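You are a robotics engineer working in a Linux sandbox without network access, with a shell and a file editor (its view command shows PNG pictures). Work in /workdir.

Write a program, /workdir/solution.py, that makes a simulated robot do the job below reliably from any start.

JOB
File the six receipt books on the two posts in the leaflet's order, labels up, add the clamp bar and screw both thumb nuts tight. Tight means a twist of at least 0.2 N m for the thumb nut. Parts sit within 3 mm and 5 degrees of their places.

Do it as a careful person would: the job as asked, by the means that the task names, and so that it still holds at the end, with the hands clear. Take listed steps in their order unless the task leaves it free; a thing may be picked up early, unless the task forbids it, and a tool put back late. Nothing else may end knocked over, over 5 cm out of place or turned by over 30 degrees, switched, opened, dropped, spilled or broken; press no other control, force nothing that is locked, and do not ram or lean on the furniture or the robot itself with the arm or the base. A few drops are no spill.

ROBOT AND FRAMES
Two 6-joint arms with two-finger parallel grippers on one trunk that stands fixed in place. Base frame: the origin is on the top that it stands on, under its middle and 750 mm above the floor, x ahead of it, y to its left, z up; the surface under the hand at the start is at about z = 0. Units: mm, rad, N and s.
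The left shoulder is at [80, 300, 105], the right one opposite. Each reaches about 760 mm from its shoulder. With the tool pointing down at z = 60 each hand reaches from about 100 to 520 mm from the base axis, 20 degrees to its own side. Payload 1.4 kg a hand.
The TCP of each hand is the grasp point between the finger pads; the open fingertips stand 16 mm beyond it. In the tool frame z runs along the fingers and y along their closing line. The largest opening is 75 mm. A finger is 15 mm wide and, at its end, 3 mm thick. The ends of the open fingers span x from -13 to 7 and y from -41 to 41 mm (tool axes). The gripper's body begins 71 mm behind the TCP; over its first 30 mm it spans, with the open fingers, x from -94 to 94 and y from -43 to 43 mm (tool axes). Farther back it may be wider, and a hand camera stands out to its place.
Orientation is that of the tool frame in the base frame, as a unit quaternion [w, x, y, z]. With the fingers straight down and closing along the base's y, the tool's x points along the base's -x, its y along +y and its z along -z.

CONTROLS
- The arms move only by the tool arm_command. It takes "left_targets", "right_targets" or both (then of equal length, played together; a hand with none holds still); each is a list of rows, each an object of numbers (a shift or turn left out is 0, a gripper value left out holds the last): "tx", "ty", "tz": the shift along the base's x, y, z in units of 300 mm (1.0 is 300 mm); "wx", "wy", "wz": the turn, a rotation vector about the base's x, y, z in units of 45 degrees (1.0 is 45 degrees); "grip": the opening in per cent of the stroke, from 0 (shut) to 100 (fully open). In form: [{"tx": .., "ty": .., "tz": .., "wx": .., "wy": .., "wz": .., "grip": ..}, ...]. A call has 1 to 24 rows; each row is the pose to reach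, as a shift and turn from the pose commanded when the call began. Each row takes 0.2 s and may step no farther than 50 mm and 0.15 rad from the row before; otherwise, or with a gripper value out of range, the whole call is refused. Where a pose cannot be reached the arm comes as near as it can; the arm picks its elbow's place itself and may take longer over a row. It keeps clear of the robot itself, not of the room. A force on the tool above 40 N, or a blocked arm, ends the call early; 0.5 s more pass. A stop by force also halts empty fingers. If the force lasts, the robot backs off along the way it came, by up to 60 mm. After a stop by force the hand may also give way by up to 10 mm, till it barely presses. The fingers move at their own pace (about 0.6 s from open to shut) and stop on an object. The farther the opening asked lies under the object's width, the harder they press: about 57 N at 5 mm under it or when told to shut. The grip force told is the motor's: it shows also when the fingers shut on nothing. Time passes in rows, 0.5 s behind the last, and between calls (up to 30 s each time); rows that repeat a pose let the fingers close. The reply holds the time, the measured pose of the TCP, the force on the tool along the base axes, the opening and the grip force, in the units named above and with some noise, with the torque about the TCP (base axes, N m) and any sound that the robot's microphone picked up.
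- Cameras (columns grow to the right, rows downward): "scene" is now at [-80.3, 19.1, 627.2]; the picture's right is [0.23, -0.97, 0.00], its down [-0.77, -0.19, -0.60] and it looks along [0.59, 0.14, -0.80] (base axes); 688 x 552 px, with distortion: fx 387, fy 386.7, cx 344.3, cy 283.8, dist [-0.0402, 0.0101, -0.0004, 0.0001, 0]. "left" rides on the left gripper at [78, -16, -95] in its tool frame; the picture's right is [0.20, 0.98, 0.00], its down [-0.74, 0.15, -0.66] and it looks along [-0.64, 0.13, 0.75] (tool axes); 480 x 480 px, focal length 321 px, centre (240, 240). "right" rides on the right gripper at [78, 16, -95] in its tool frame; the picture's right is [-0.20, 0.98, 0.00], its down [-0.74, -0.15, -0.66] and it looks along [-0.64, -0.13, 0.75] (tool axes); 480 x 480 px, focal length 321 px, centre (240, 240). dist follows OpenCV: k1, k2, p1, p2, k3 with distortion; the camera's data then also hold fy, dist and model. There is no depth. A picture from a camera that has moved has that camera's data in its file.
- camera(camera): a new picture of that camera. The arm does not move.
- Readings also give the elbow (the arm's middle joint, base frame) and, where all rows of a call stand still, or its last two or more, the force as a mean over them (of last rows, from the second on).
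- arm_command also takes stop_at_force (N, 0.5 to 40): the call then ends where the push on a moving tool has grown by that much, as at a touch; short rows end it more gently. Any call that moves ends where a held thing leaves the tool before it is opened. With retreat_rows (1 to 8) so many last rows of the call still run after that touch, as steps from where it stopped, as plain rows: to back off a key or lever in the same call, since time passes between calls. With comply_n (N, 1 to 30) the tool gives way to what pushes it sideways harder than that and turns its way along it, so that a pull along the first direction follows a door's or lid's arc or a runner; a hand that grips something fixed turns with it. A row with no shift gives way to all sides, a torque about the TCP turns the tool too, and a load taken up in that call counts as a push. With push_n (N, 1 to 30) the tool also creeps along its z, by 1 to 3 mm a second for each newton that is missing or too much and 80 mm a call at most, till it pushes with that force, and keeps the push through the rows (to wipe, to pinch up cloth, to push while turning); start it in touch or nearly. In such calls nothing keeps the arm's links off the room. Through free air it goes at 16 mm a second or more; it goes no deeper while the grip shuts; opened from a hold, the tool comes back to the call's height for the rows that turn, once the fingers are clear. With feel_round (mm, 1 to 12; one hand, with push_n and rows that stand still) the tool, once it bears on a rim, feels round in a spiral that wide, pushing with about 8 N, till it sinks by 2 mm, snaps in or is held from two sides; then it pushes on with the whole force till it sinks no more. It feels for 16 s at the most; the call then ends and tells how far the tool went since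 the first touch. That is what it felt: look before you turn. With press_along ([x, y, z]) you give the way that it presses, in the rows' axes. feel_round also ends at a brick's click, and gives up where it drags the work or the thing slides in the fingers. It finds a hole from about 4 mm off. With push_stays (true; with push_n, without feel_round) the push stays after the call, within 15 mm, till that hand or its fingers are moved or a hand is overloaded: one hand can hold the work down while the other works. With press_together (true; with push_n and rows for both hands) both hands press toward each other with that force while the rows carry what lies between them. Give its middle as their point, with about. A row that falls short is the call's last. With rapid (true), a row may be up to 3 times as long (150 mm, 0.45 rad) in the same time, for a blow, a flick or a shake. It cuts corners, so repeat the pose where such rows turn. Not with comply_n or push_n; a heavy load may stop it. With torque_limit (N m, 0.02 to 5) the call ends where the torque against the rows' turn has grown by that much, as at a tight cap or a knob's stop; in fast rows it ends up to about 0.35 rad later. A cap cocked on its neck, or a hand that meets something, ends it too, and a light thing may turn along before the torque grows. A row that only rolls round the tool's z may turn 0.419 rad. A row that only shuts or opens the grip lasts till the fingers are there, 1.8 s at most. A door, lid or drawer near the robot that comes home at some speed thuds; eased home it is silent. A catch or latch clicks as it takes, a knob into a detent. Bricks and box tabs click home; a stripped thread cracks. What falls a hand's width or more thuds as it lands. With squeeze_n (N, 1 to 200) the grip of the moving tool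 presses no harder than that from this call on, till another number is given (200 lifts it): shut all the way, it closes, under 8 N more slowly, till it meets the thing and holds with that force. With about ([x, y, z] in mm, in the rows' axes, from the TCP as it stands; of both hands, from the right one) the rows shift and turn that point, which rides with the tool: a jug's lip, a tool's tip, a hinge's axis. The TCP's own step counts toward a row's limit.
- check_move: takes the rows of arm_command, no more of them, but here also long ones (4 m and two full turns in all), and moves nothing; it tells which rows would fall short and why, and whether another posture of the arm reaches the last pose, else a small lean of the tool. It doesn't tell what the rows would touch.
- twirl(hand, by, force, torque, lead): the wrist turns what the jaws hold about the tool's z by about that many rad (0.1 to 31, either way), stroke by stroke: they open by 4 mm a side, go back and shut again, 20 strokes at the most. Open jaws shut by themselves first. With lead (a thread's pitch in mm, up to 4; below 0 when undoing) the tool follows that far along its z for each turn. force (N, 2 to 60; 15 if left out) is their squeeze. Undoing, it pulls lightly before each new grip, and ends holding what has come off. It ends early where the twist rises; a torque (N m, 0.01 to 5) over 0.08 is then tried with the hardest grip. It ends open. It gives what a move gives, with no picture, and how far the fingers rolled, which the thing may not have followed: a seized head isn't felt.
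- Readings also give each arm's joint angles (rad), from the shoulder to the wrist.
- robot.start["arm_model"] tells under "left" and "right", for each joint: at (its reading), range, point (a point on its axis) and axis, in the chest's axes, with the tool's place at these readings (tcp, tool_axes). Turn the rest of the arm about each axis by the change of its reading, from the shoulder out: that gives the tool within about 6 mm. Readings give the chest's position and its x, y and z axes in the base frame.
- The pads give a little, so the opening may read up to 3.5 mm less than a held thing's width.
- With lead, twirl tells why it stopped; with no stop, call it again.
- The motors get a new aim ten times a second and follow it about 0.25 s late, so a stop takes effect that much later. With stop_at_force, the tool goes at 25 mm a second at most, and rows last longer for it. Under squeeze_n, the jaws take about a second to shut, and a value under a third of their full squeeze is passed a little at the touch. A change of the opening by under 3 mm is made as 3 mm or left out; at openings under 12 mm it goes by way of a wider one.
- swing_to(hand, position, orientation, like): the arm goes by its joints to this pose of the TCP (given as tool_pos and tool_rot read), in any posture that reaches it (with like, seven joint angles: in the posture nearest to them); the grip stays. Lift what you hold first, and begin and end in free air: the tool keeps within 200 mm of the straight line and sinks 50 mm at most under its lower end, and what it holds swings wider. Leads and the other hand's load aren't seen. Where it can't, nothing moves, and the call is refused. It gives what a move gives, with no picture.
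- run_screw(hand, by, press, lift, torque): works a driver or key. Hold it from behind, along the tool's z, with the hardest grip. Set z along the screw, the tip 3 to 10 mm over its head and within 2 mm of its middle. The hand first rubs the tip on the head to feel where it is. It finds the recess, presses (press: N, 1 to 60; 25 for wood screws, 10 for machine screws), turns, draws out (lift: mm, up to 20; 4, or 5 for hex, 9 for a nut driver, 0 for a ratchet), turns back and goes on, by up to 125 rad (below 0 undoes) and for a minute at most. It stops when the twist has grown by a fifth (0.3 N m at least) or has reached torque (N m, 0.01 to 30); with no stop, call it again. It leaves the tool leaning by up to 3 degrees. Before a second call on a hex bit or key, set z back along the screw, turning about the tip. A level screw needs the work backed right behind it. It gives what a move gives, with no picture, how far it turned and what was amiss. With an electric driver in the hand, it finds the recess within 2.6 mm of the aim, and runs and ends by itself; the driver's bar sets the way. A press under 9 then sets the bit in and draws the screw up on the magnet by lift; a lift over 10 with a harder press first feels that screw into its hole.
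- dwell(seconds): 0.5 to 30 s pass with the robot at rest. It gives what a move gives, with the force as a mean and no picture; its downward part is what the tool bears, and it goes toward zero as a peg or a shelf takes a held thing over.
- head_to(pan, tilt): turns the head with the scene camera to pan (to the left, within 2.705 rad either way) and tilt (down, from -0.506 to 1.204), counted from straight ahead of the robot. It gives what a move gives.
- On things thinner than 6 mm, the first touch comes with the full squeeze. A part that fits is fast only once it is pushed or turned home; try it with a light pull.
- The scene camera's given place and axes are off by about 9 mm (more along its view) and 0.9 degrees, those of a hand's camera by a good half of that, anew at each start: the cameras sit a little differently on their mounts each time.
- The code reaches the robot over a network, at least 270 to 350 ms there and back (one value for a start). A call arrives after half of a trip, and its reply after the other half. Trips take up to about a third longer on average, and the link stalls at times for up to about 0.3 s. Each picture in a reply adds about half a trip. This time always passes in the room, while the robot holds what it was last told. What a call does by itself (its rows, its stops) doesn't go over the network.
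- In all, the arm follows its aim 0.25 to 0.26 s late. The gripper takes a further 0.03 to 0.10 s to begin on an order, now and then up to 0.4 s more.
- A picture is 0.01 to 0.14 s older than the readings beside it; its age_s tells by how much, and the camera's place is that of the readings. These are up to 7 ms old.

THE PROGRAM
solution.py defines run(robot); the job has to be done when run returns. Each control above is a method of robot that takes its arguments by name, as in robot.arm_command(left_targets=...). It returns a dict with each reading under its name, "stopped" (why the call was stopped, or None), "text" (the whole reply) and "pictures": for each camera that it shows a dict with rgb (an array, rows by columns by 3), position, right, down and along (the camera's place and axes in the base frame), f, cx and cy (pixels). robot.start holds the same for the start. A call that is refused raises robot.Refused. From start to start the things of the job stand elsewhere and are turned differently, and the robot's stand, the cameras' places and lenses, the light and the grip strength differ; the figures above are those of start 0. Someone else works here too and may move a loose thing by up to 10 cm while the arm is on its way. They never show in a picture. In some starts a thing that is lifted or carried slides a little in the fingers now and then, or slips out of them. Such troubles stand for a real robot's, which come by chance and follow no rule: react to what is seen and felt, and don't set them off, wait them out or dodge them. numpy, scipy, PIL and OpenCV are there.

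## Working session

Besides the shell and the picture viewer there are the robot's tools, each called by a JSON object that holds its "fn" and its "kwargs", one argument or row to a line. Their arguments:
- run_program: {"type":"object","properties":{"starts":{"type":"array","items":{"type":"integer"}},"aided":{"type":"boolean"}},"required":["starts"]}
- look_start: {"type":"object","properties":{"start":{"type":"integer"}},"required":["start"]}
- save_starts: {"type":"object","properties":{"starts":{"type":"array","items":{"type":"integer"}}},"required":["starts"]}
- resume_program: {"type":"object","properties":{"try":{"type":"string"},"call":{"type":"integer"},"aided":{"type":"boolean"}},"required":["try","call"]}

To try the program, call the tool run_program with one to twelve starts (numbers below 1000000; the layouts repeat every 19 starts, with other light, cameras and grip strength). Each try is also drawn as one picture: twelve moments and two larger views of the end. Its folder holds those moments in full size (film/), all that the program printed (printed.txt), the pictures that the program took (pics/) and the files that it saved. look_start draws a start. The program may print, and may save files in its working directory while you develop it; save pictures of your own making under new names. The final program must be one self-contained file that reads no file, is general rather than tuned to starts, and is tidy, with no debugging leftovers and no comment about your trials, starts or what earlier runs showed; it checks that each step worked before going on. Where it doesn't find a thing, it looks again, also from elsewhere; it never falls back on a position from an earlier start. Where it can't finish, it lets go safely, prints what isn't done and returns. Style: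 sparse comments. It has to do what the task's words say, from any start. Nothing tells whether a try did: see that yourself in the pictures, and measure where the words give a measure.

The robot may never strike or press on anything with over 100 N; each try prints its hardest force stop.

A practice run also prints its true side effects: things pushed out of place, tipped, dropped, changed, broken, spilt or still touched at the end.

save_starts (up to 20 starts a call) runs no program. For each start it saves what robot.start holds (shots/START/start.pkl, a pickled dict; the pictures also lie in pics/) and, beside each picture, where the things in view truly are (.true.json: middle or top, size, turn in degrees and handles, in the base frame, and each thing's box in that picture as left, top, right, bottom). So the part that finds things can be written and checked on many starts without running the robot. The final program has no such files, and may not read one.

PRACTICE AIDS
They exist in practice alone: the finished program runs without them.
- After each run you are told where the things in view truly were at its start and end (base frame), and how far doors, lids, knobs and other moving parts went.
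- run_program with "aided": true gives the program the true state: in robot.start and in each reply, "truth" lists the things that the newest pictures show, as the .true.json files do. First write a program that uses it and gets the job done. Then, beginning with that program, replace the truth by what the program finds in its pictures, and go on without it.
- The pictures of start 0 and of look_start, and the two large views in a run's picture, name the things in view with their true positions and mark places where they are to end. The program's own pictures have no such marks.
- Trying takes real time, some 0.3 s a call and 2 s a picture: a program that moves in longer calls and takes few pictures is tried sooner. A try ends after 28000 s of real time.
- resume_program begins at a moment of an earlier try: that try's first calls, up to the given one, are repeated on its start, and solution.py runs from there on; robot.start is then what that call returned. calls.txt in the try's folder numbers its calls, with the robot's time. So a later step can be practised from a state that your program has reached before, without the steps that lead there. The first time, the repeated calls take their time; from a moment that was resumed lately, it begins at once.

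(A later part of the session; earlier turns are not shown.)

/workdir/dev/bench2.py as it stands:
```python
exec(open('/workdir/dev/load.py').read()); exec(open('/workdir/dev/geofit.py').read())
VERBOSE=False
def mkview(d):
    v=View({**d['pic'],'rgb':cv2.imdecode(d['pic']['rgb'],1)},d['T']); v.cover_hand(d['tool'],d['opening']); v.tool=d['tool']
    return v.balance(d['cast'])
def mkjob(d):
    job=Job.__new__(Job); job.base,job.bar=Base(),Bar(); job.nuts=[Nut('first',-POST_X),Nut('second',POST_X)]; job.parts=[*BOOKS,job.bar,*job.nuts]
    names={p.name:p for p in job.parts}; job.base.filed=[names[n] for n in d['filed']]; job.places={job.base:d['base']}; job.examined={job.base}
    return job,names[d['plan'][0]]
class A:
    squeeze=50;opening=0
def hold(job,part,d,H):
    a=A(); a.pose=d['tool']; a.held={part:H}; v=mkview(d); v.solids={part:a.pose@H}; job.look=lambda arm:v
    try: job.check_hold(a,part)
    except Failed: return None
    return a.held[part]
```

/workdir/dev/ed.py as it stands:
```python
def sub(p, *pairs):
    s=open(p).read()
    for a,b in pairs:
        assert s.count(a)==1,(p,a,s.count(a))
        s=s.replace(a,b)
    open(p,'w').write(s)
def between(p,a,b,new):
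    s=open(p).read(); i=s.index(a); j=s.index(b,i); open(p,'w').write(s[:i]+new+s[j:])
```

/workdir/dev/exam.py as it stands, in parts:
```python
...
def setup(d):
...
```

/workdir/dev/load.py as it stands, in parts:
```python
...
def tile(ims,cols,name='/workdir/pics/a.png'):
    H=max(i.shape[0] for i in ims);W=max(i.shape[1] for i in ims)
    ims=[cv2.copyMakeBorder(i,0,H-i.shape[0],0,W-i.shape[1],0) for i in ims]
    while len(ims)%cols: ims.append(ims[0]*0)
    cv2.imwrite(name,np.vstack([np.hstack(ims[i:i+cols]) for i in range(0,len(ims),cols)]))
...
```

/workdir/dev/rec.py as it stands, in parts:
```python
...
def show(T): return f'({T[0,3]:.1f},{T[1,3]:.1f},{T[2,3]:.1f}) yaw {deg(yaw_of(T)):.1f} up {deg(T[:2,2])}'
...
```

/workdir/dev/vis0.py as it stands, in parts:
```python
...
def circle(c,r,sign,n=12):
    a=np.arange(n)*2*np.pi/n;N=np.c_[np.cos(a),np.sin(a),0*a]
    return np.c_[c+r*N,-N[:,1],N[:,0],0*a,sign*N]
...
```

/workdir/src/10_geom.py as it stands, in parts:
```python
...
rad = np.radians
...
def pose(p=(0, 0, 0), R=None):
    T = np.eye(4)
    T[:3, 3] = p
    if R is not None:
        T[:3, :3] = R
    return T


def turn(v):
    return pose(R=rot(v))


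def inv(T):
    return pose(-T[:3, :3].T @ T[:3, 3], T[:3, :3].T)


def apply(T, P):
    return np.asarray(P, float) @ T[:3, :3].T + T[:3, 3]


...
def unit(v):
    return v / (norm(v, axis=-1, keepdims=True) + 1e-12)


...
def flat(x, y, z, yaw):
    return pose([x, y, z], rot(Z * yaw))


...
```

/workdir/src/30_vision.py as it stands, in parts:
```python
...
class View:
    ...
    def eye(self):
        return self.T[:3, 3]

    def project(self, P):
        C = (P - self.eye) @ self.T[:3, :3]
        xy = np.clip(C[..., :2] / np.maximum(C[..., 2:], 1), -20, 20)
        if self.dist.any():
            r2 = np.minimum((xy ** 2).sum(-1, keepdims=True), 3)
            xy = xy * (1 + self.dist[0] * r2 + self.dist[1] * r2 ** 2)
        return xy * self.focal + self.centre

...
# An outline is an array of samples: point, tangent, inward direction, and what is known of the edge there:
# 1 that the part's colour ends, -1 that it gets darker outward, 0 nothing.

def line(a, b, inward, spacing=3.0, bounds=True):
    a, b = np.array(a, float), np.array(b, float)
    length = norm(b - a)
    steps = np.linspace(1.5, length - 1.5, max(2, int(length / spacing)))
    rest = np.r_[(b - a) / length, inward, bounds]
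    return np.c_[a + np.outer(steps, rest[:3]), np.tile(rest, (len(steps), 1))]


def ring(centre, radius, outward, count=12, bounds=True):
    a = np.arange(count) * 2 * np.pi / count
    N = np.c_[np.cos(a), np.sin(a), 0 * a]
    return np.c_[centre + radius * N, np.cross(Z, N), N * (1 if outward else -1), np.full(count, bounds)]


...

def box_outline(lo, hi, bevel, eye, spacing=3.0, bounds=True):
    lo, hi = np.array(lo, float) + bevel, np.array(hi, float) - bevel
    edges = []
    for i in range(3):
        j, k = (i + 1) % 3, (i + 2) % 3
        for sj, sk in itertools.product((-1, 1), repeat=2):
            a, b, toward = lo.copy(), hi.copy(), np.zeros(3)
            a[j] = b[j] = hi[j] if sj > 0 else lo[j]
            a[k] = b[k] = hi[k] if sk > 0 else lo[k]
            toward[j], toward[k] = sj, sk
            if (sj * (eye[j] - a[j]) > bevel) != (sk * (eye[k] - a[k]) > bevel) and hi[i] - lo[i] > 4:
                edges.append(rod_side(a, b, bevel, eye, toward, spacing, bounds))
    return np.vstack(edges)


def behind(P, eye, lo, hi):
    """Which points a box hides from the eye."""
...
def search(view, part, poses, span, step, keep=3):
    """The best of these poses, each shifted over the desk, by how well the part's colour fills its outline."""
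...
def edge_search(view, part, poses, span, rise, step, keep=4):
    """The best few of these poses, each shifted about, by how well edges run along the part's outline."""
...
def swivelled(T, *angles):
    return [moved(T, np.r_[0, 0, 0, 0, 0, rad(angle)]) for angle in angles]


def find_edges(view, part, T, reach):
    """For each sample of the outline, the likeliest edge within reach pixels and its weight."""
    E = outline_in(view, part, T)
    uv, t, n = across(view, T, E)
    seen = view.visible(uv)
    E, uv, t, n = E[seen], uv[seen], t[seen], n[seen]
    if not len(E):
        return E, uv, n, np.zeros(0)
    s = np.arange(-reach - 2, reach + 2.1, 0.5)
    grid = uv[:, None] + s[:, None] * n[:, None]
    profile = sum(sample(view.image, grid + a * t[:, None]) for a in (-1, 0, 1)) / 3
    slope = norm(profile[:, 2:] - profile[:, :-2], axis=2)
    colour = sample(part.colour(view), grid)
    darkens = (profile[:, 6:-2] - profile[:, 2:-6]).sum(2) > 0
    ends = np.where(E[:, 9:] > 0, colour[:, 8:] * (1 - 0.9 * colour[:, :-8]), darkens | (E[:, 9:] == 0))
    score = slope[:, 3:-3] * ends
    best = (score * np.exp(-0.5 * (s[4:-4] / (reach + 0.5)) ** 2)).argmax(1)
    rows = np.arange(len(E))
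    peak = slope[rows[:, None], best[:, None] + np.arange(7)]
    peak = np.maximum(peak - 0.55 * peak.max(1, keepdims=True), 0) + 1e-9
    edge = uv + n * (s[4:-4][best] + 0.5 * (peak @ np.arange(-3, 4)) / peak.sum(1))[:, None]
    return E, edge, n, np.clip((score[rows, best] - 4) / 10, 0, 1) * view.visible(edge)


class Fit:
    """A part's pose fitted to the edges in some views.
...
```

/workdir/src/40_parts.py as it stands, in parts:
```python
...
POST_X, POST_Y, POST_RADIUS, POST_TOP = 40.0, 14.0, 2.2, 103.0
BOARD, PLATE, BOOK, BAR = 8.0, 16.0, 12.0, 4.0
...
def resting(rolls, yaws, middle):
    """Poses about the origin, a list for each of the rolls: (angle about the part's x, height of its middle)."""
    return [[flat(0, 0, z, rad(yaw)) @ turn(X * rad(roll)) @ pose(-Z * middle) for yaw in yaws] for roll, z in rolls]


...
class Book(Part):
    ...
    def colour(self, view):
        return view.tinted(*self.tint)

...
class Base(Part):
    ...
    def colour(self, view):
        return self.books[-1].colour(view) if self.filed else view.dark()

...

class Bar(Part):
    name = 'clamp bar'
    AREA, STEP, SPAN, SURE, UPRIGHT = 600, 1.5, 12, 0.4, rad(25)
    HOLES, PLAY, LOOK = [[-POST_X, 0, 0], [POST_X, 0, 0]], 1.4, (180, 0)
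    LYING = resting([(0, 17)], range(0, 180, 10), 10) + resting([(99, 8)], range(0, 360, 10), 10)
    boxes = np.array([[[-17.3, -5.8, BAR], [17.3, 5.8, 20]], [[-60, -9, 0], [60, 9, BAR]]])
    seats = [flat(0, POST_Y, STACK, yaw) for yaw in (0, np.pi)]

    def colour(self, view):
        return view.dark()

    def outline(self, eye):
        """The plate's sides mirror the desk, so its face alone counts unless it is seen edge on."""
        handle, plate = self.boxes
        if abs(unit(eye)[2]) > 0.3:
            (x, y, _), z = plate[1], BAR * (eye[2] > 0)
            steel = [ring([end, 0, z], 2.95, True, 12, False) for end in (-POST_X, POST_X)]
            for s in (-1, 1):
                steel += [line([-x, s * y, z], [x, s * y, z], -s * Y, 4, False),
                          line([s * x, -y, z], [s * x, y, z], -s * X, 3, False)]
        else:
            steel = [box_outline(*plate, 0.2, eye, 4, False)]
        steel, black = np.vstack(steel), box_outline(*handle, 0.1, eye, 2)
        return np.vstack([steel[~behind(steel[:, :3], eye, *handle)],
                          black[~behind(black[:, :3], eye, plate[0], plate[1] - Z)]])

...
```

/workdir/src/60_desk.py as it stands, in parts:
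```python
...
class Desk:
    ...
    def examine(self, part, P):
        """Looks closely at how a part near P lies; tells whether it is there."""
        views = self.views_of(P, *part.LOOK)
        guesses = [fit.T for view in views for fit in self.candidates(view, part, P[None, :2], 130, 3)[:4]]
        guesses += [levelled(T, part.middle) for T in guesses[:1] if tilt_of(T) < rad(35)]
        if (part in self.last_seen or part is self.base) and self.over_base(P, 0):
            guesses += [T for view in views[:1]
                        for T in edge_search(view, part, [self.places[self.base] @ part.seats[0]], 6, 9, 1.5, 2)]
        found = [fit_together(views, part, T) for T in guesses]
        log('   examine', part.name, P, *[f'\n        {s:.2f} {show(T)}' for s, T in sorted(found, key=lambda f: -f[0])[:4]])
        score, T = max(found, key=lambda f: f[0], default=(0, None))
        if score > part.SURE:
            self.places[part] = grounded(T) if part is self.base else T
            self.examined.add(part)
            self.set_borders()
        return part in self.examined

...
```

View /workdir/pics/a.png

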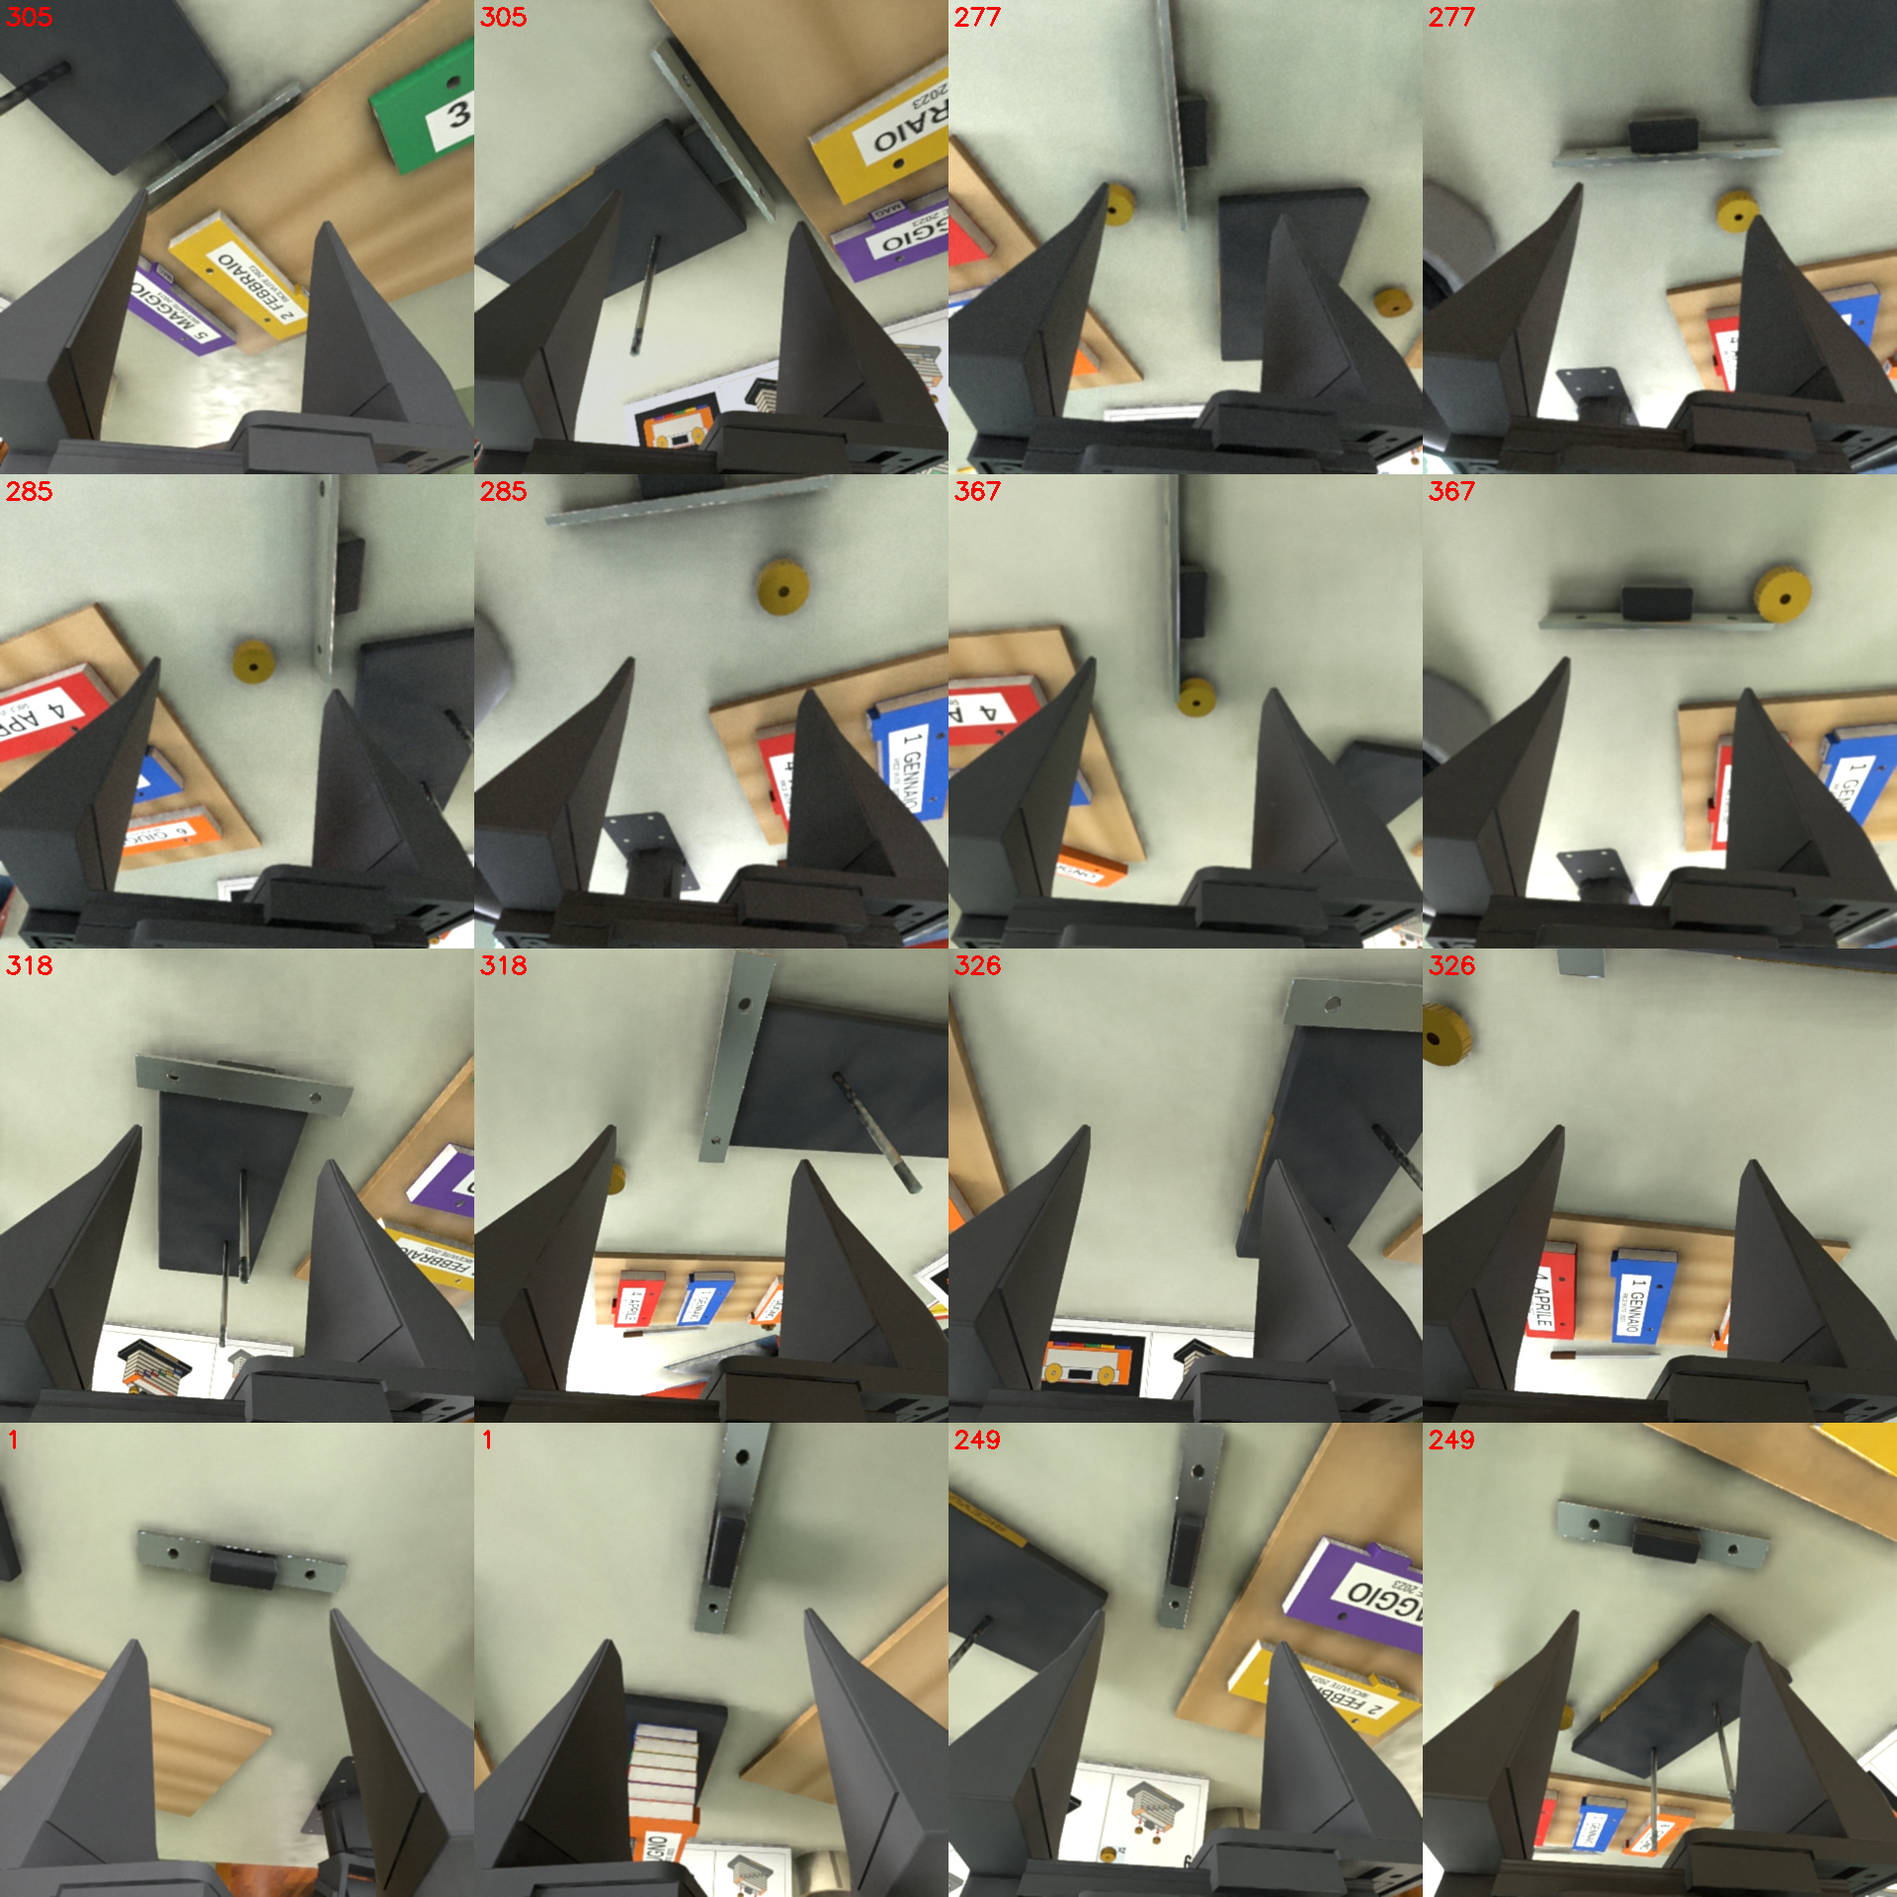

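```bash
cd /workdir; (python3 dev/exam.py ' ' 0 2 > /tmp/e0.txt & python3 dev/exam.py ' ' 1 2 > /tmp/e1.txt; wait); sort -n /tmp/e0.txt /tmp/e1.txt > /tmp/e.txt; python3 - <<'E'
import pickle,re,numpy as np
EX=pickle.load(open('/tmp/exam.pkl','rb'))
S={}
for l in open('/tmp/e.txt'):
    i=int(l.split()[0]); n=EX[i]['name']
    if 'bar' in n: continue
    k='nut' if 'nut' in n else 'book'
    m=re.search(r'seen ([\d.]+)',l)
    if re.search('BAD|MISS|FALSE',l):
        if not EX[i]['run'].startswith('022'): print(n[:5],l.strip()[:150])
    elif m: S.setdefault(k,[]).append(float(m[1]))
for k,v in S.items(): print(k,len(v),np.percentile(v,[0,5,25,50,100]))
E
```

```text
secon 58 025_start192  504 v2  1.4s truth [312.0, 141.0, 99.0] 90.0 0 d=4 none [] MISS
first 63 025_start193  454 v2  1.2s truth [335.0, 169.0, 95.0] -132.0 0 d=5 none 0.18 MISS
first 64 025_start193  464 v2  1.4s truth [335.0, 169.0, 95.0] -132.0 0 d=4 none [] MISS
first 65 025_start193  474 v2  1.2s truth [335.0, 169.0, 95.0] -132.0 0 d=7 none 0.18 MISS
first 66 025_start193  533 v2  1.4s truth [326.0, 171.0, 95.0] 165.0 0 d=3 none 0.23 MISS
secon 75 025_start196  334 v2  0.8s truth [405.0, -25.0, 99.0] 9.0 0 d=25 none 0.46 MISS
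secon 76 025_start196  338 v2  0.5s truth [405.0, -25.0, 99.0] 9.0 0 d=79 seen 0.51 tilt 27 err [  5.11   1.53 -72.49] BAD
secon 77 025_start196  340 v1  0.8s truth [405.0, -25.0, 99.0] 9.0 0 d=79 seen 0.57 tilt 20 err [ -2.4  -56.25 -90.12] BAD
first 101 025_start199  400 v2  1.4s truth [269.0, 133.0, 100.0] -52.0 0 d=29 none 0.43 MISS
first 102 025_start199  410 v2  1.6s truth [269.0, 133.0, 100.0] -52.0 0 d=29 none 0.41 MISS
first 107 025_start199  469 v2  0.6s truth [280.0, 92.0, 100.0] -57.0 0 d=32 none 0.47 MISS
first 109 025_start199  481 v2  0.4s truth [280.0, 92.0, 100.0] -57.0 0 d=34 none 0.39 MISS
first 111 025_start199  506 v2  1.0s truth [308.0, 62.0, 100.0] -54.0 0 d=23 none 0.24 MISS
secon 116 025_start205  408 v2  0.3s truth [235.0, 92.0, 8.0] 23.0 0 d=72 none 0.49 MISS
Janua 122 025_start206   97 v2  0.2s truth [241.0, -59.0, 25.0] 90.0 90 d=1 none 0.27 MISS
Janua 123 025_start206  104 v2  0.1s truth [241.0, -59.0, 25.0] 90.0 90 d=1 none [] MISS
Janua 142 025_start206  209 v2  0.1s truth [241.0, -59.0, 25.0] 90.0 90 d=1 none [] MISS
Janua 143 025_start206  216 v2  0.3s truth [241.0, -59.0, 25.0] 90.0 90 d=1 none [] MISS
Janua 162 025_start206  338 v2  0.1s truth [241.0, -59.0, 25.0] 90.0 90 d=1 none [] MISS
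Janua 163 025_start206  345 v2  0.1s truth [241.0, -59.0, 25.0] 90.0 90 d=1 none [] MISS
Janua 182 025_start206  450 v2  0.1s truth [241.0, -59.0, 25.0] 90.0 90 d=1 none [] MISS
Janua 183 025_start206  457 v2  0.1s truth [241.0, -59.0, 25.0] 90.0 90 d=1 none [] MISS
secon 210 026_start228  135 v2  1.9s truth [335.0, -267.0, 10.0] -177.0 43 d=4 seen 0.92 tilt 1 err [82.25 62.    3.64] BAD
first 218 026_start229  104 v2  1.8s truth [423.0, -130.0, 20.0] -179.0 90 d=3 none 0.36 MISS
secon 245 026_start232  309 v2  1.2s truth [263.0, -7.0, 8.0] -90.0 0 d=2 seen 0.89 tilt 1 err [-23.39 -51.39  -0.52] BAD
first 261 026_start235   46 v2  2.1s truth [511.0, -263.0, 16.0] -96.0 0 d=4 seen 0.81 tilt 1 err [ -6.85 -67.92   0.42] BAD
first 263 026_start235   94 v2  2.1s truth [507.0, -266.0, 16.0] -97.0 0 d=6 seen 0.78 tilt 2 err [ -2.63 -64.36   0.77] BAD
secon 342 026_start241  141 v2  1.5s truth [301.0, -61.0, 12.0] 156.0 90 d=4 seen 0.93 tilt 1 err [ -0.67 -58.46  -1.98] BAD
secon 343 026_start241  169 v2  2.0s truth [259.0, -80.0, 8.0] -51.0 0 d=2 seen 0.90 tilt 1 err [ 41.36 -40.09   1.12] BAD
nut 108 [0.58 0.64 0.81 0.85 0.97]
book 27 [0.92  0.936 0.955 0.97  1.   ]
```

```bash
cd /workdir; cp -r src /tmp/src_026; python3 - <<'E'
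exec(open('dev/ed.py').read())
sub('src/40_parts.py',
("""    LYING = resting([(0, 17)], range(0, 180, 10), 10) + resting([(99, 8)], range(0, 360, 10), 10)
""","""    LYING = resting([(0, 10), (0, 17), (180, 10)], range(0, 180, 6), 10) + resting([(99, 8)], range(0, 360, 6), 10)
"""))
sub('src/30_vision.py',
("""def find_edges(""",'''def trace(view, part, P):
    """The ways that the part may lie near P, by its edges alone."""
    rough = [T for poses in part.LYING for T in edge_search(view, part, pose(P * [1, 1, 0]) @ poses, 30, 0, 2.5, 2)]
    return [edge_search(view, part, swivelled(T, -3, -1.5, 0, 1.5, 3), 4, 4, 1.0, 1)[0] for T in rough]


def find_edges('''))
sub('src/60_desk.py',
("""        if (part in self.last_seen or part is self.base) and""","""        if part is self.bar:
            guesses += [T for view in views for T in trace(view, part, P)]
        if (part in self.last_seen or part is self.base) and"""))
E
(python3 dev/exam.py bar 0 2 > /tmp/e0.txt & python3 dev/exam.py bar 1 2 > /tmp/e1.txt; wait); sort -n /tmp/e0.txt /tmp/e1.txt | cut -c1-170 | awk '{print}' | grep -vE "d=[0-9]{3} none" | sed 's/_start/_/; s/truth//' 
```

```text
  0 022_121  222 v2  9.8s  [513.0, 130.0, 8.0] -109.0 99 d=56 seen 0.81 tilt 99 err [ 1.5  -0.01 -2.57] 
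  1 022_121  250 v2  7.4s  [216.0, 11.0, 10.0] 177.0 0 d=12 seen 0.62 tilt 1 err [ 1.23 -1.58  2.52] 
  2 022_121  257 v2  7.5s  [250.0, -39.0, 10.0] 177.0 0 d=55 seen 0.51 tilt 1 err [ 1.99 -0.9   1.08] 
  3 022_121  295 v2  8.8s  [437.0, -35.0, 98.0] 176.0 0 d=1 seen 0.57 tilt 88 err [  9.5   33.87 -90.32] BAD
 43 022_131  342 v2  7.0s  [480.0, 378.0, 18.0] -95.0 0 d=5 seen 0.78 tilt 1 err [ 0.66  0.43 -2.44] 
 47 025_190  255 v2  6.7s  [452.0, 255.0, 17.0] -69.0 13 d=3 seen 0.76 tilt 12 err [0.35 2.19 0.  ] 
 51 025_191  239 v2  7.2s  [508.0, 277.0, 18.0] -93.0 0 d=6 seen 0.69 tilt 0 err [ 1.21 -0.32  0.51] 
 55 025_192  266 v2  7.0s  [455.0, 309.0, 16.0] 79.0 16 d=4 seen 0.77 tilt 15 err [-0.58  1.36  0.63] 
 60 025_193  289 v2  7.1s  [442.0, 358.0, 18.0] -92.0 0 d=5 seen 0.84 tilt 179 err [ -0.59   1.04 -15.08] BAD
 68 025_194  249 v2  7.7s  [457.0, 264.0, 17.0] 40.0 8 d=10 seen 0.83 tilt 173 err [ -1.24  -1.63 -13.44] BAD
 72 025_196  207 v2  7.3s  [481.0, 184.0, 18.0] -92.0 0 d=6 seen 0.78 tilt 0 err [ 0.72  0.49 -0.58] 
 92 025_197  229 v2  8.9s  [513.0, 130.0, 8.0] -109.0 99 d=6 seen 0.89 tilt 102 err [-0.05  0.01 -0.04] 
 93 025_197  257 v2  8.4s  [222.0, 7.0, 10.0] 179.0 0 d=10 seen 0.70 tilt 173 err [  0.63  -2.57 -13.37] BAD
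 97 025_199  214 v2  7.2s  [440.0, 350.0, 18.0] -90.0 0 d=6 seen 0.80 tilt 178 err [  1.51  -0.25 -15.44] BAD
113 025_205  240 v2  7.3s  [508.0, 413.0, 18.0] -89.0 0 d=6 seen 0.80 tilt 1 err [ 1.73 -0.43  0.85] 
202 025_207  251 v2  7.4s  [480.0, 378.0, 18.0] -95.0 0 d=6 seen 0.81 tilt 1 err [ 1.04  0.67 -0.44] 
211 026_228  161 v2  6.3s  [452.0, 255.0, 17.0] -69.0 13 d=4 seen 0.75 tilt 12 err [-0.17  2.33 -0.45] 
212 026_228  186 v2  8.5s  [396.0, 208.0, 10.0] 11.0 0 d=8 seen 0.64 tilt 178 err [ -0.66   1.43 -10.09] BAD
223 026_229  188 v2  8.1s  [508.0, 277.0, 18.0] -93.0 0 d=5 seen 0.71 tilt 0 err [ 1.7   0.35 -0.8 ] 
224 026_229  213 v2  6.9s  [236.0, 63.0, 10.0] -55.0 0 d=5 seen 0.65 tilt 1 err [-0.76 -0.57  0.99] 
232 026_230  193 v2  7.0s  [455.0, 309.0, 16.0] 79.0 16 d=4 seen 0.76 tilt 15 err [-0.49  1.4   0.05] 
233 026_230  218 v2  5.2s  [300.0, 42.0, 10.0] -3.0 0 d=73 seen 0.77 tilt 1 err [-0.35  1.05  0.76] 
246 026_232  331 v2  6.4s  [457.0, 264.0, 17.0] 40.0 8 d=3 seen 0.68 tilt 10 err [ 0.74 -2.37 -0.18] 
247 026_232  356 v2  6.9s  [291.0, 121.0, 10.0] 1.0 0 d=3 seen 0.63 tilt 0 err [-0.17 -0.47 -0.44] 
248 026_232  380 v2  7.1s  [287.0, 118.0, 10.0] 7.0 0 d=5 seen 0.69 tilt 1 err [ 0.46 -0.61 -0.44] 
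249 026_232  405 v2  6.2s  [285.0, 113.0, 10.0] 6.0 0 d=5 seen 0.65 tilt 2 err [ 0.51  0.68 -0.21] 
250 026_232  439 v2  6.6s  [287.0, 113.0, 10.0] 6.0 0 d=5 seen 0.72 tilt 174 err [ -0.68  -0.99 -12.41] BAD
258 026_234  202 v2  5.8s  [481.0, 184.0, 18.0] -92.0 0 d=5 seen 0.75 tilt 1 err [-0.36 -0.13 -0.15] 
259 026_234  228 v2  6.1s  [198.0, 43.0, 10.0] -146.0 0 d=6 seen 0.70 tilt 1 err [0.24 0.01 1.26] 
266 026_235  164 v2  6.1s  [513.0, 130.0, 8.0] -109.0 99 d=5 seen 0.75 tilt 101 err [ 0.24 -0.73 -1.85] 
267 026_235  197 v2  6.2s  [169.0, 20.0, 10.0] 116.0 0 d=11 seen 0.72 tilt 180 err [ -1.04   1.77 -10.67] BAD
268 026_235  234 v2  7.0s  [296.0, -121.0, 10.0] -1.0 0 d=1 seen 0.59 tilt 0 err [ 0.3  -1.54  0.46] 
275 026_237  174 v2  5.6s  [440.0, 350.0, 18.0] -90.0 0 d=8 seen 0.75 tilt 178 err [  0.75   0.54 -15.51] BAD
277 026_237  210 v2  4.9s  [177.0, 54.0, 8.0] 177.0 99 d=1 seen 0.49 tilt 99 err [ 0.23 -0.98  2.2 ] 
278 026_237  220 v2  5.1s  [177.0, 54.0, 8.0] 177.0 99 d=393 seen 0.45 tilt 174 err [394.13  74.15   0.61] BAD
279 026_237  226 v2  6.1s  [177.0, 54.0, 8.0] 177.0 99 d=14 seen 0.43 tilt 94 err [ 5.22 -0.17 -8.06] BAD
280 026_237  231 v2  4.9s  [177.0, 54.0, 8.0] 177.0 99 d=54 seen 0.52 tilt 107 err [18.77  3.34  1.67] BAD
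281 026_237  249 v2  4.4s  [177.0, 54.0, 8.0] 177.0 99 d=19 seen 0.46 tilt 97 err [ 1.47 -2.08  2.47] 
282 026_237  258 v2  5.0s  [177.0, 54.0, 8.0] 177.0 99 d=1 seen 0.48 tilt 100 err [-0.51 -0.9   2.14] 
283 026_237  267 v1  1.9s  [177.0, 54.0, 8.0] 177.0 99 d=435 seen 0.47 tilt 103 err [ 438.55 -166.85   -0.18] BAD
284 026_237  276 v2  6.0s  [177.0, 54.0, 8.0] 177.0 99 d=14 seen 0.42 tilt 172 err [ 2.73  4.05 -1.36] BAD
285 026_237  281 v2  5.6s  [177.0, 54.0, 8.0] 177.0 99 d=54 seen 0.51 tilt 103 err [16.2   3.22  3.49] BAD
286 026_237  306 v2  5.0s  [177.0, 54.0, 8.0] 177.0 99 d=11 none 0.37 MISS
288 026_237  322 v2  4.4s  [177.0, 54.0, 8.0] 177.0 99 d=391 seen 0.61 tilt 168 err [411.48 -60.88 -11.39] BAD
289 026_237  331 v2  6.2s  [177.0, 54.0, 8.0] 177.0 99 d=14 seen 0.41 tilt 101 err [ 5.18 -0.69 -4.24] 
290 026_237  336 v2  5.1s  [177.0, 54.0, 8.0] 177.0 99 d=54 seen 0.53 tilt 107 err [20.91  3.26  2.25] BAD
291 026_237  358 v2  4.1s  [177.0, 54.0, 8.0] 177.0 99 d=27 seen 0.58 tilt 99 err [ 1.45 -0.4   2.22] 
292 026_237  367 v2  5.0s  [177.0, 54.0, 8.0] 177.0 99 d=1 seen 0.55 tilt 97 err [ 0.2  -0.71  2.16] 
294 026_237  383 v2  5.9s  [177.0, 54.0, 8.0] 177.0 99 d=14 seen 0.41 tilt 101 err [ 4.48 -0.5  -4.16] 
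295 026_237  388 v2  5.5s  [177.0, 54.0, 8.0] 177.0 99 d=54 seen 0.59 tilt 94 err [ 3.13 -0.48  0.86] 
305 026_239  251 v2  5.1s  [371.0, 278.0, 8.0] -1.0 99 d=18 seen 0.64 tilt 102 err [ 2.41  1.48 -4.47] 
306 026_239  278 v2  7.7s  [270.0, 241.0, 10.0] -45.0 0 d=7 seen 0.67 tilt 0 err [ 0.93 -0.05 -0.84] 
307 026_239  303 v2  5.8s  [245.0, 141.0, 10.0] -84.0 0 d=4 seen 0.69 tilt 1 err [ 0.19 -0.04  0.4 ] 
317 026_240  209 v2  6.9s  [491.0, 278.0, 15.0] -86.0 19 d=3 seen 0.79 tilt 19 err [1.03 0.54 0.15] 
318 026_240  234 v2  4.6s  [284.0, 98.0, 10.0] -84.0 180 d=9 seen 0.86 tilt 179 err [0.7  1.26 0.32] 
319 026_240  252 v2  4.2s  [284.0, 98.0, 10.0] -84.0 180 d=8 seen 0.89 tilt 179 err [0.9  1.52 0.36] 
320 026_240  265 v2  4.5s  [284.0, 98.0, 10.0] -84.0 180 d=260 seen 0.60 tilt 176 err [-69.97 190.34   5.53] BAD
322 026_240  277 v2  4.3s  [284.0, 98.0, 10.0] -84.0 180 d=47 seen 0.92 tilt 179 err [0.02 1.89 2.21] 
323 026_240  281 v2  4.7s  [284.0, 98.0, 10.0] -84.0 180 d=116 seen 0.82 tilt 172 err [-3.11  3.84  5.16] 
325 026_240  294 v2  4.0s  [284.0, 98.0, 10.0] -84.0 180 d=69 none 0.33 MISS
326 026_240  298 v2  4.4s  [284.0, 98.0, 10.0] -84.0 180 d=108 seen 0.58 tilt 9 err [ 81.05 -34.89   1.53] BAD
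328 026_240  330 v2  4.3s  [284.0, 98.0, 10.0] -84.0 180 d=13 seen 0.92 tilt 179 err [1.19 1.61 0.07] 
329 026_240  337 v2  5.9s  [284.0, 98.0, 10.0] -84.0 180 d=587 seen 0.42 tilt 170 err [ 234.46 -558.11    0.16] BAD
330 026_240  342 v2  4.6s  [284.0, 98.0, 10.0] -84.0 180 d=47 seen 0.88 tilt 179 err [0.13 1.92 1.78] 
331 026_240  346 v2  5.5s  [284.0, 98.0, 10.0] -84.0 180 d=116 seen 0.76 tilt 172 err [-4.42  5.34  6.66] BAD
333 026_240  359 v2  5.1s  [284.0, 98.0, 10.0] -84.0 180 d=69 none 0.31 MISS
334 026_240  363 v2  5.7s  [284.0, 98.0, 10.0] -84.0 180 d=108 seen 0.44 tilt 108 err [ 86.53 -30.45   4.65] BAD
335 026_240  386 v2  5.0s  [284.0, 98.0, 10.0] -84.0 180 d=60 seen 0.94 tilt 179 err [0.94 1.36 0.38] 
336 026_240  393 v2  5.1s  [284.0, 98.0, 10.0] -84.0 180 d=8 seen 0.89 tilt 178 err [1.09 1.55 0.13] 
344 026_241  191 v2  7.5s  [499.0, 102.0, 16.0] -78.0 16 d=4 seen 0.79 tilt 15 err [ 1.28 -0.46 -1.3 ] 
345 026_241  216 v2  7.3s  [235.0, 59.0, 10.0] 6.0 0 d=5 seen 0.75 tilt 174 err [-0.16  2.11 -8.99] BAD
357 026_244  182 v2  7.9s  [524.0, 151.0, 16.0] -95.0 20 d=3 seen 0.80 tilt 19 err [ 1.59 -1.39  0.05] 
358 026_244  212 v2  5.7s  [179.0, 42.0, 10.0] -90.0 0 d=5 seen 0.79 tilt 175 err [ -3.38   3.62 -12.11] BAD
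366 026_246  195 v2  7.7s  [518.0, 391.0, 18.0] -99.0 0 d=5 seen 0.64 tilt 1 err [-0.68  0.38 -0.64] 
367 026_246  223 v2  8.1s  [177.0, 63.0, 8.0] 172.0 99 d=2 seen 0.41 tilt 94 err [ 1.23 -0.21 -3.56] 
369 026_246  240 v2  6.7s  [177.0, 63.0, 8.0] 172.0 99 d=548 seen 0.49 tilt 177 err [ 340.15 -422.54    5.99] BAD
370 026_246  248 v2  8.3s  [177.0, 63.0, 8.0] 172.0 99 d=42 seen 0.51 tilt 106 err [-0.15 -1.59  0.06] 
371 026_246  280 v2  7.7s  [255.0, 159.0, 10.0] 94.0 0 d=10 seen 0.62 tilt 172 err [-3.9   0.27 -8.98] BAD
```

```bash
cd /workdir; cat > /tmp/v3.py <<'E'
import sys; ids=list(map(int,sys.argv[1:]))
__name__='x'; exec(open('/workdir/dev/exam.py').read())
ims=[]
for i in ids:
    job,part,views,t=setup(EX[i]); job.examine(part,EX[i]['P']); T=job.places[part]
    for v in views:
        f=Fit([v],part,T,(5,3,2,2),sigma=(3,3,3,1,1,1)); print(i,f.score,f.count,unit(apply(inv(f.T),v.eye)))
        S=4; im=cv2.resize(np.clip(v.image*1.15,0,255).astype(np.uint8)[...,::-1],None,fx=S,fy=S,interpolation=cv2.INTER_CUBIC)
        E,e,n,w=find_edges(v,part,f.T,2); uv=v.project(apply(f.T,E[:,:3])); r=((uv-e)*n).sum(1)
        for p,ok in zip(uv,w*(abs(r)<1.1)): cv2.circle(im,tuple(int(x) for x in (p+.5)*S),2,(0,255,0) if ok>.5 else (0,0,255),-1)
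        u,w=((v.project(f.T[:3,3])+.5)*S).astype(int); R=480
        ims.append(cv2.copyMakeBorder(im,R,R,R,R,0)[max(w,0):max(w,0)+2*R,max(u,0):max(u,0)+2*R])
tile([cv2.resize(i,None,fx=.66,fy=.66,interpolation=cv2.INTER_AREA) for i in ims],3)
E
python3 /tmp/v3.py 277 367 305
```

```text
277 0.48933673 115 [ 0.35  0.94 -0.01]
277 0.50174403 144 [-0.02  0.95  0.32]
367 0.6309838 118 [ 0.38  0.93 -0.01]
367 0.17599688 144 [0.01 0.94 0.35]
305 0.63320327 105 [-0.31  0.95  0.06]
305 0.6525574 130 [-0.37  0.86 -0.34]
```

View /workdir/pics/a.png

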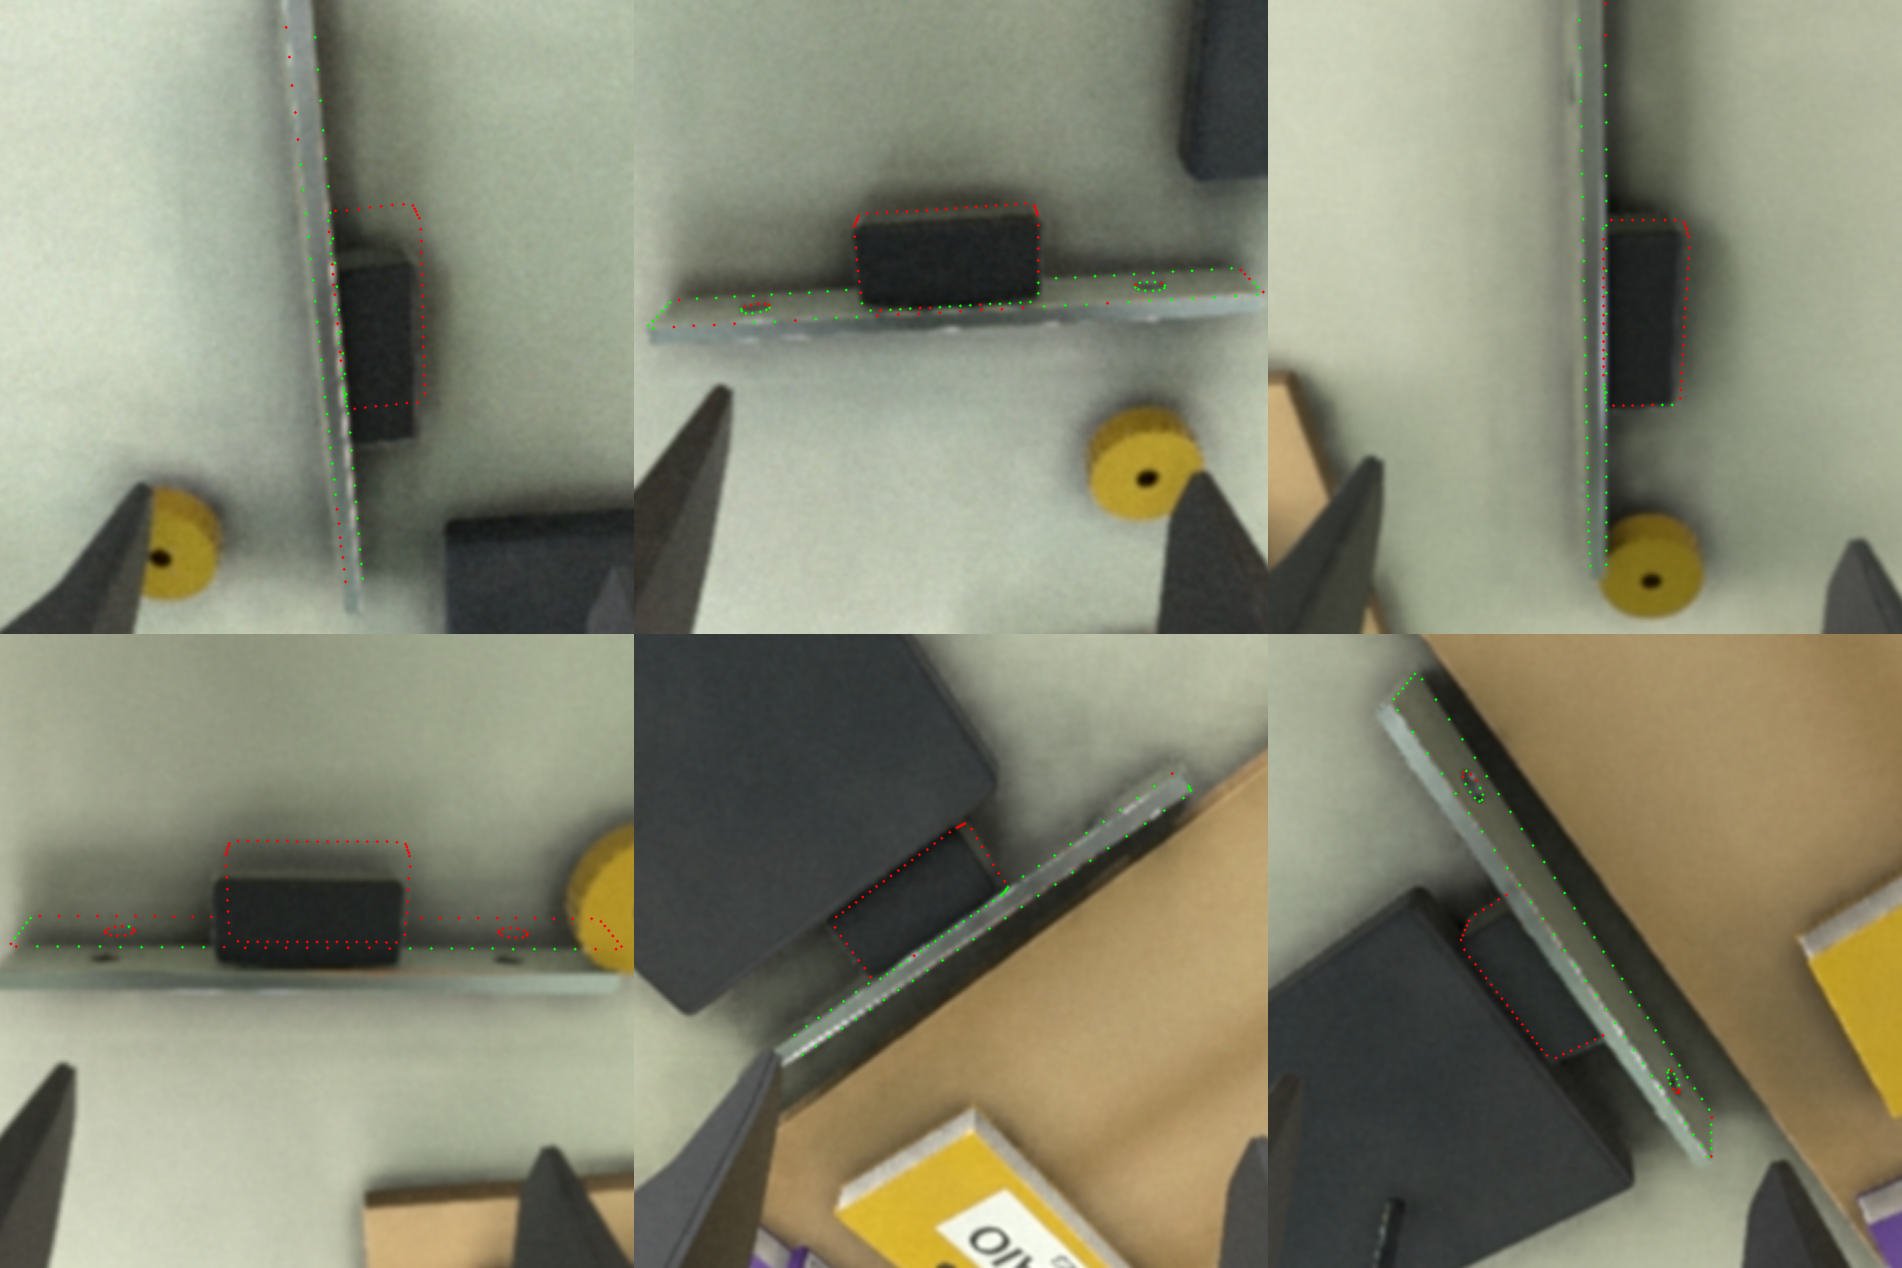

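```bash
cd /workdir; python3 - <<'E'
exec(open('dev/ed.py').read())
sub('src/30_vision.py',
("def box_outline(lo, hi, bevel, eye, spacing=3.0, bounds=True):\n",
 'def box_outline(lo, hi, bevel, eye, spacing=3.0, bounds=True, slant=0.0):\n    """The outline of the faces that look toward the eye by more than slant, a cosine."""\n'),
("""            if (sj * (eye[j] - a[j]) > bevel) != (sk * (eye[k] - a[k]) > bevel) and hi[i] - lo[i] > 4:
""","""            faces = toward * (eye - a) > bevel + slant * norm(eye - (lo + hi) / 2)
            if faces[j] != faces[k] and hi[i] - lo[i] > 4:
"""),
("    return np.vstack(edges)\n\n\ndef behind","    return np.vstack(edges + [np.zeros((0, 10))])\n\n\ndef behind"),
("# 1 that the part's colour ends, -1 that it gets darker outward, 0 nothing.","# 1 that the part's colour ends, 2 that it ends or gets lighter, -1 that it gets darker outward, 0 nothing."),
("""    ends = np.where(E[:, 9:] > 0, colour[:, 8:] * (1 - 0.9 * colour[:, :-8]), darkens | (E[:, 9:] == 0))
""","""    kind = E[:, 9:]
    ends = np.where(kind > 0, colour[:, 8:] * (1 - 0.9 * colour[:, :-8] * (darkens | (kind == 1))), darkens | (kind == 0))
"""))
between('src/40_parts.py','''        """The plate's sides mirror''','''        return np.vstack([steel[~behind''','''        """Faces seen at a slant mirror the desk and hardly show."""
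        handle, plate = self.boxes
        sight, steel = abs(unit(eye)), []
        if sight[2] > ZMIN:
            (x, y, _), z = plate[1], BAR * (eye[2] > 0)
            steel += [ring([end, 0, z], 2.95, True, int(HOLE * sight[2]) + 4, False) for end in (-POST_X, POST_X)]
            for s in (-1, 1):
                steel += [line([-x, s * y, z], [x, s * y, z], -s * Y, 4, False),
                          line([s * x, -y, z], [s * x, y, z], -s * X, 3, False)]
        if sight[1] > YMIN or not steel:
            steel.append(box_outline(*plate, 0.2, eye, 4, False, 0.5))
        steel, black = np.vstack(steel), box_outline(*handle, 0.1, eye, 2, KIND, SLANT)
''')
sub('src/40_parts.py',("class Bar(Part):","ZMIN,HOLE,YMIN,KIND,SLANT=0.15,10,0.75,2,0.4\nclass Bar(Part):"))
E
cat > /tmp/v4.py <<'E'
import sys
__name__='x'; exec(open('/workdir/dev/exam.py').read())
C=[]
for i,d in enumerate(EX):
    if 'bar' not in d['name']: continue
    job,part,views,t=setup(d)
    if not t or norm(np.array(t['centre'][:2])-d['P'][:2])>30 or t['centre'][2]>50: continue
    C.append((i,part,views,t))
def ev():
    R={}
    for i,part,views,t in C:
        Ts=[flat(*t['centre'],rad(t['yaw']))@turn(X*rad(s*t['tilt']))@pose(-Z*10) for s in (1,-1)]
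        for v in views:
            f=max((Fit([v],part,T,(3,2,2),sigma=(5,5,4,4,4,4)) for T in edge_search(v,part,Ts,7,2,1.0,4)),key=lambda f:f.score)
            R.setdefault(0 if t['tilt']<45 else 1 if t['tilt']<135 else 2,[]).append(f.score)
    return ' | '.join(f'{len(R[k])} {np.percentile(R[k],[0,10,50])}' for k in sorted(R))
for ZMIN,HOLE,YMIN,KIND,SLANT in eval(sys.argv[1]): print(ZMIN,HOLE,YMIN,KIND,SLANT,ev(),flush=True)
E
(python3 /tmp/v4.py "[(0.3,10,2,1,0),(0.3,10,2,2,0),(0.3,10,2,2,0.3),(0.3,10,2,2,0.4),(0.3,10,2,2,0.5)]" > /tmp/e0.txt & python3 /tmp/v4.py "[(0.15,10,0.75,2,0.4),(0.3,10,0.75,2,0.4),(0.15,10,0.85,2,0.4),(0.15,10,0.75,1,0.4)]" > /tmp/e1.txt; wait); cat /tmp/e0.txt /tmp/e1.txt
```

```text
0.3 10 2 1 0 72 [0.47 0.59 0.73] | 28 [0.48 0.51 0.62] | 8 [0.89 0.89 0.9 ]
0.3 10 2 2 0 72 [0.56 0.68 0.79] | 28 [0.6  0.74 0.82] | 8 [0.89 0.89 0.91]
0.3 10 2 2 0.3 72 [0.59 0.7  0.8 ] | 28 [0.71 0.73 0.8 ] | 8 [0.87 0.88 0.91]
0.3 10 2 2 0.4 72 [0.59 0.71 0.8 ] | 28 [0.71 0.73 0.8 ] | 8 [0.87 0.88 0.9 ]
0.3 10 2 2 0.5 72 [0.59 0.72 0.8 ] | 28 [0.71 0.73 0.8 ] | 8 [0.87 0.88 0.9 ]bash:  8304 Killed                     python3 /tmp/v4.py "[(0.15,10,0.75,2,0.4),(0.3,10,0.75,2,0.4),(0.15,10,0.85,2,0.4),(0.15,10,0.75,1,0.4)]" > /tmp/e1.txt
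```

```bash
cd /workdir; free -m | head -2; python3 /tmp/v4.py "[(0.15,10,0.75,2,0.4),(0.3,10,0.75,2,0.4),(0.15,10,0.85,2,0.4),(0.3,10,0.75,2,0.0)]"
```

```text
               total        used        free      shared  buff/cache   available
Mem:            3984         353        3645          13         210        3631
0.15 10 0.75 2 0.4 72 [0.59 0.71 0.8 ] | 28 [0.64 0.68 0.75] | 8 [0.87 0.88 0.9 ]
0.3 10 0.75 2 0.4 72 [0.59 0.71 0.8 ] | 28 [0.64 0.73 0.79] | 8 [0.87 0.88 0.9 ]
0.15 10 0.85 2 0.4 72 [0.59 0.71 0.8 ] | 28 [0.66 0.68 0.75] | 8 [0.87 0.88 0.9 ]
0.3 10 0.75 2 0.0 72 [0.56 0.68 0.79] | 28 [0.67 0.71 0.82] | 8 [0.89 0.89 0.91]
```

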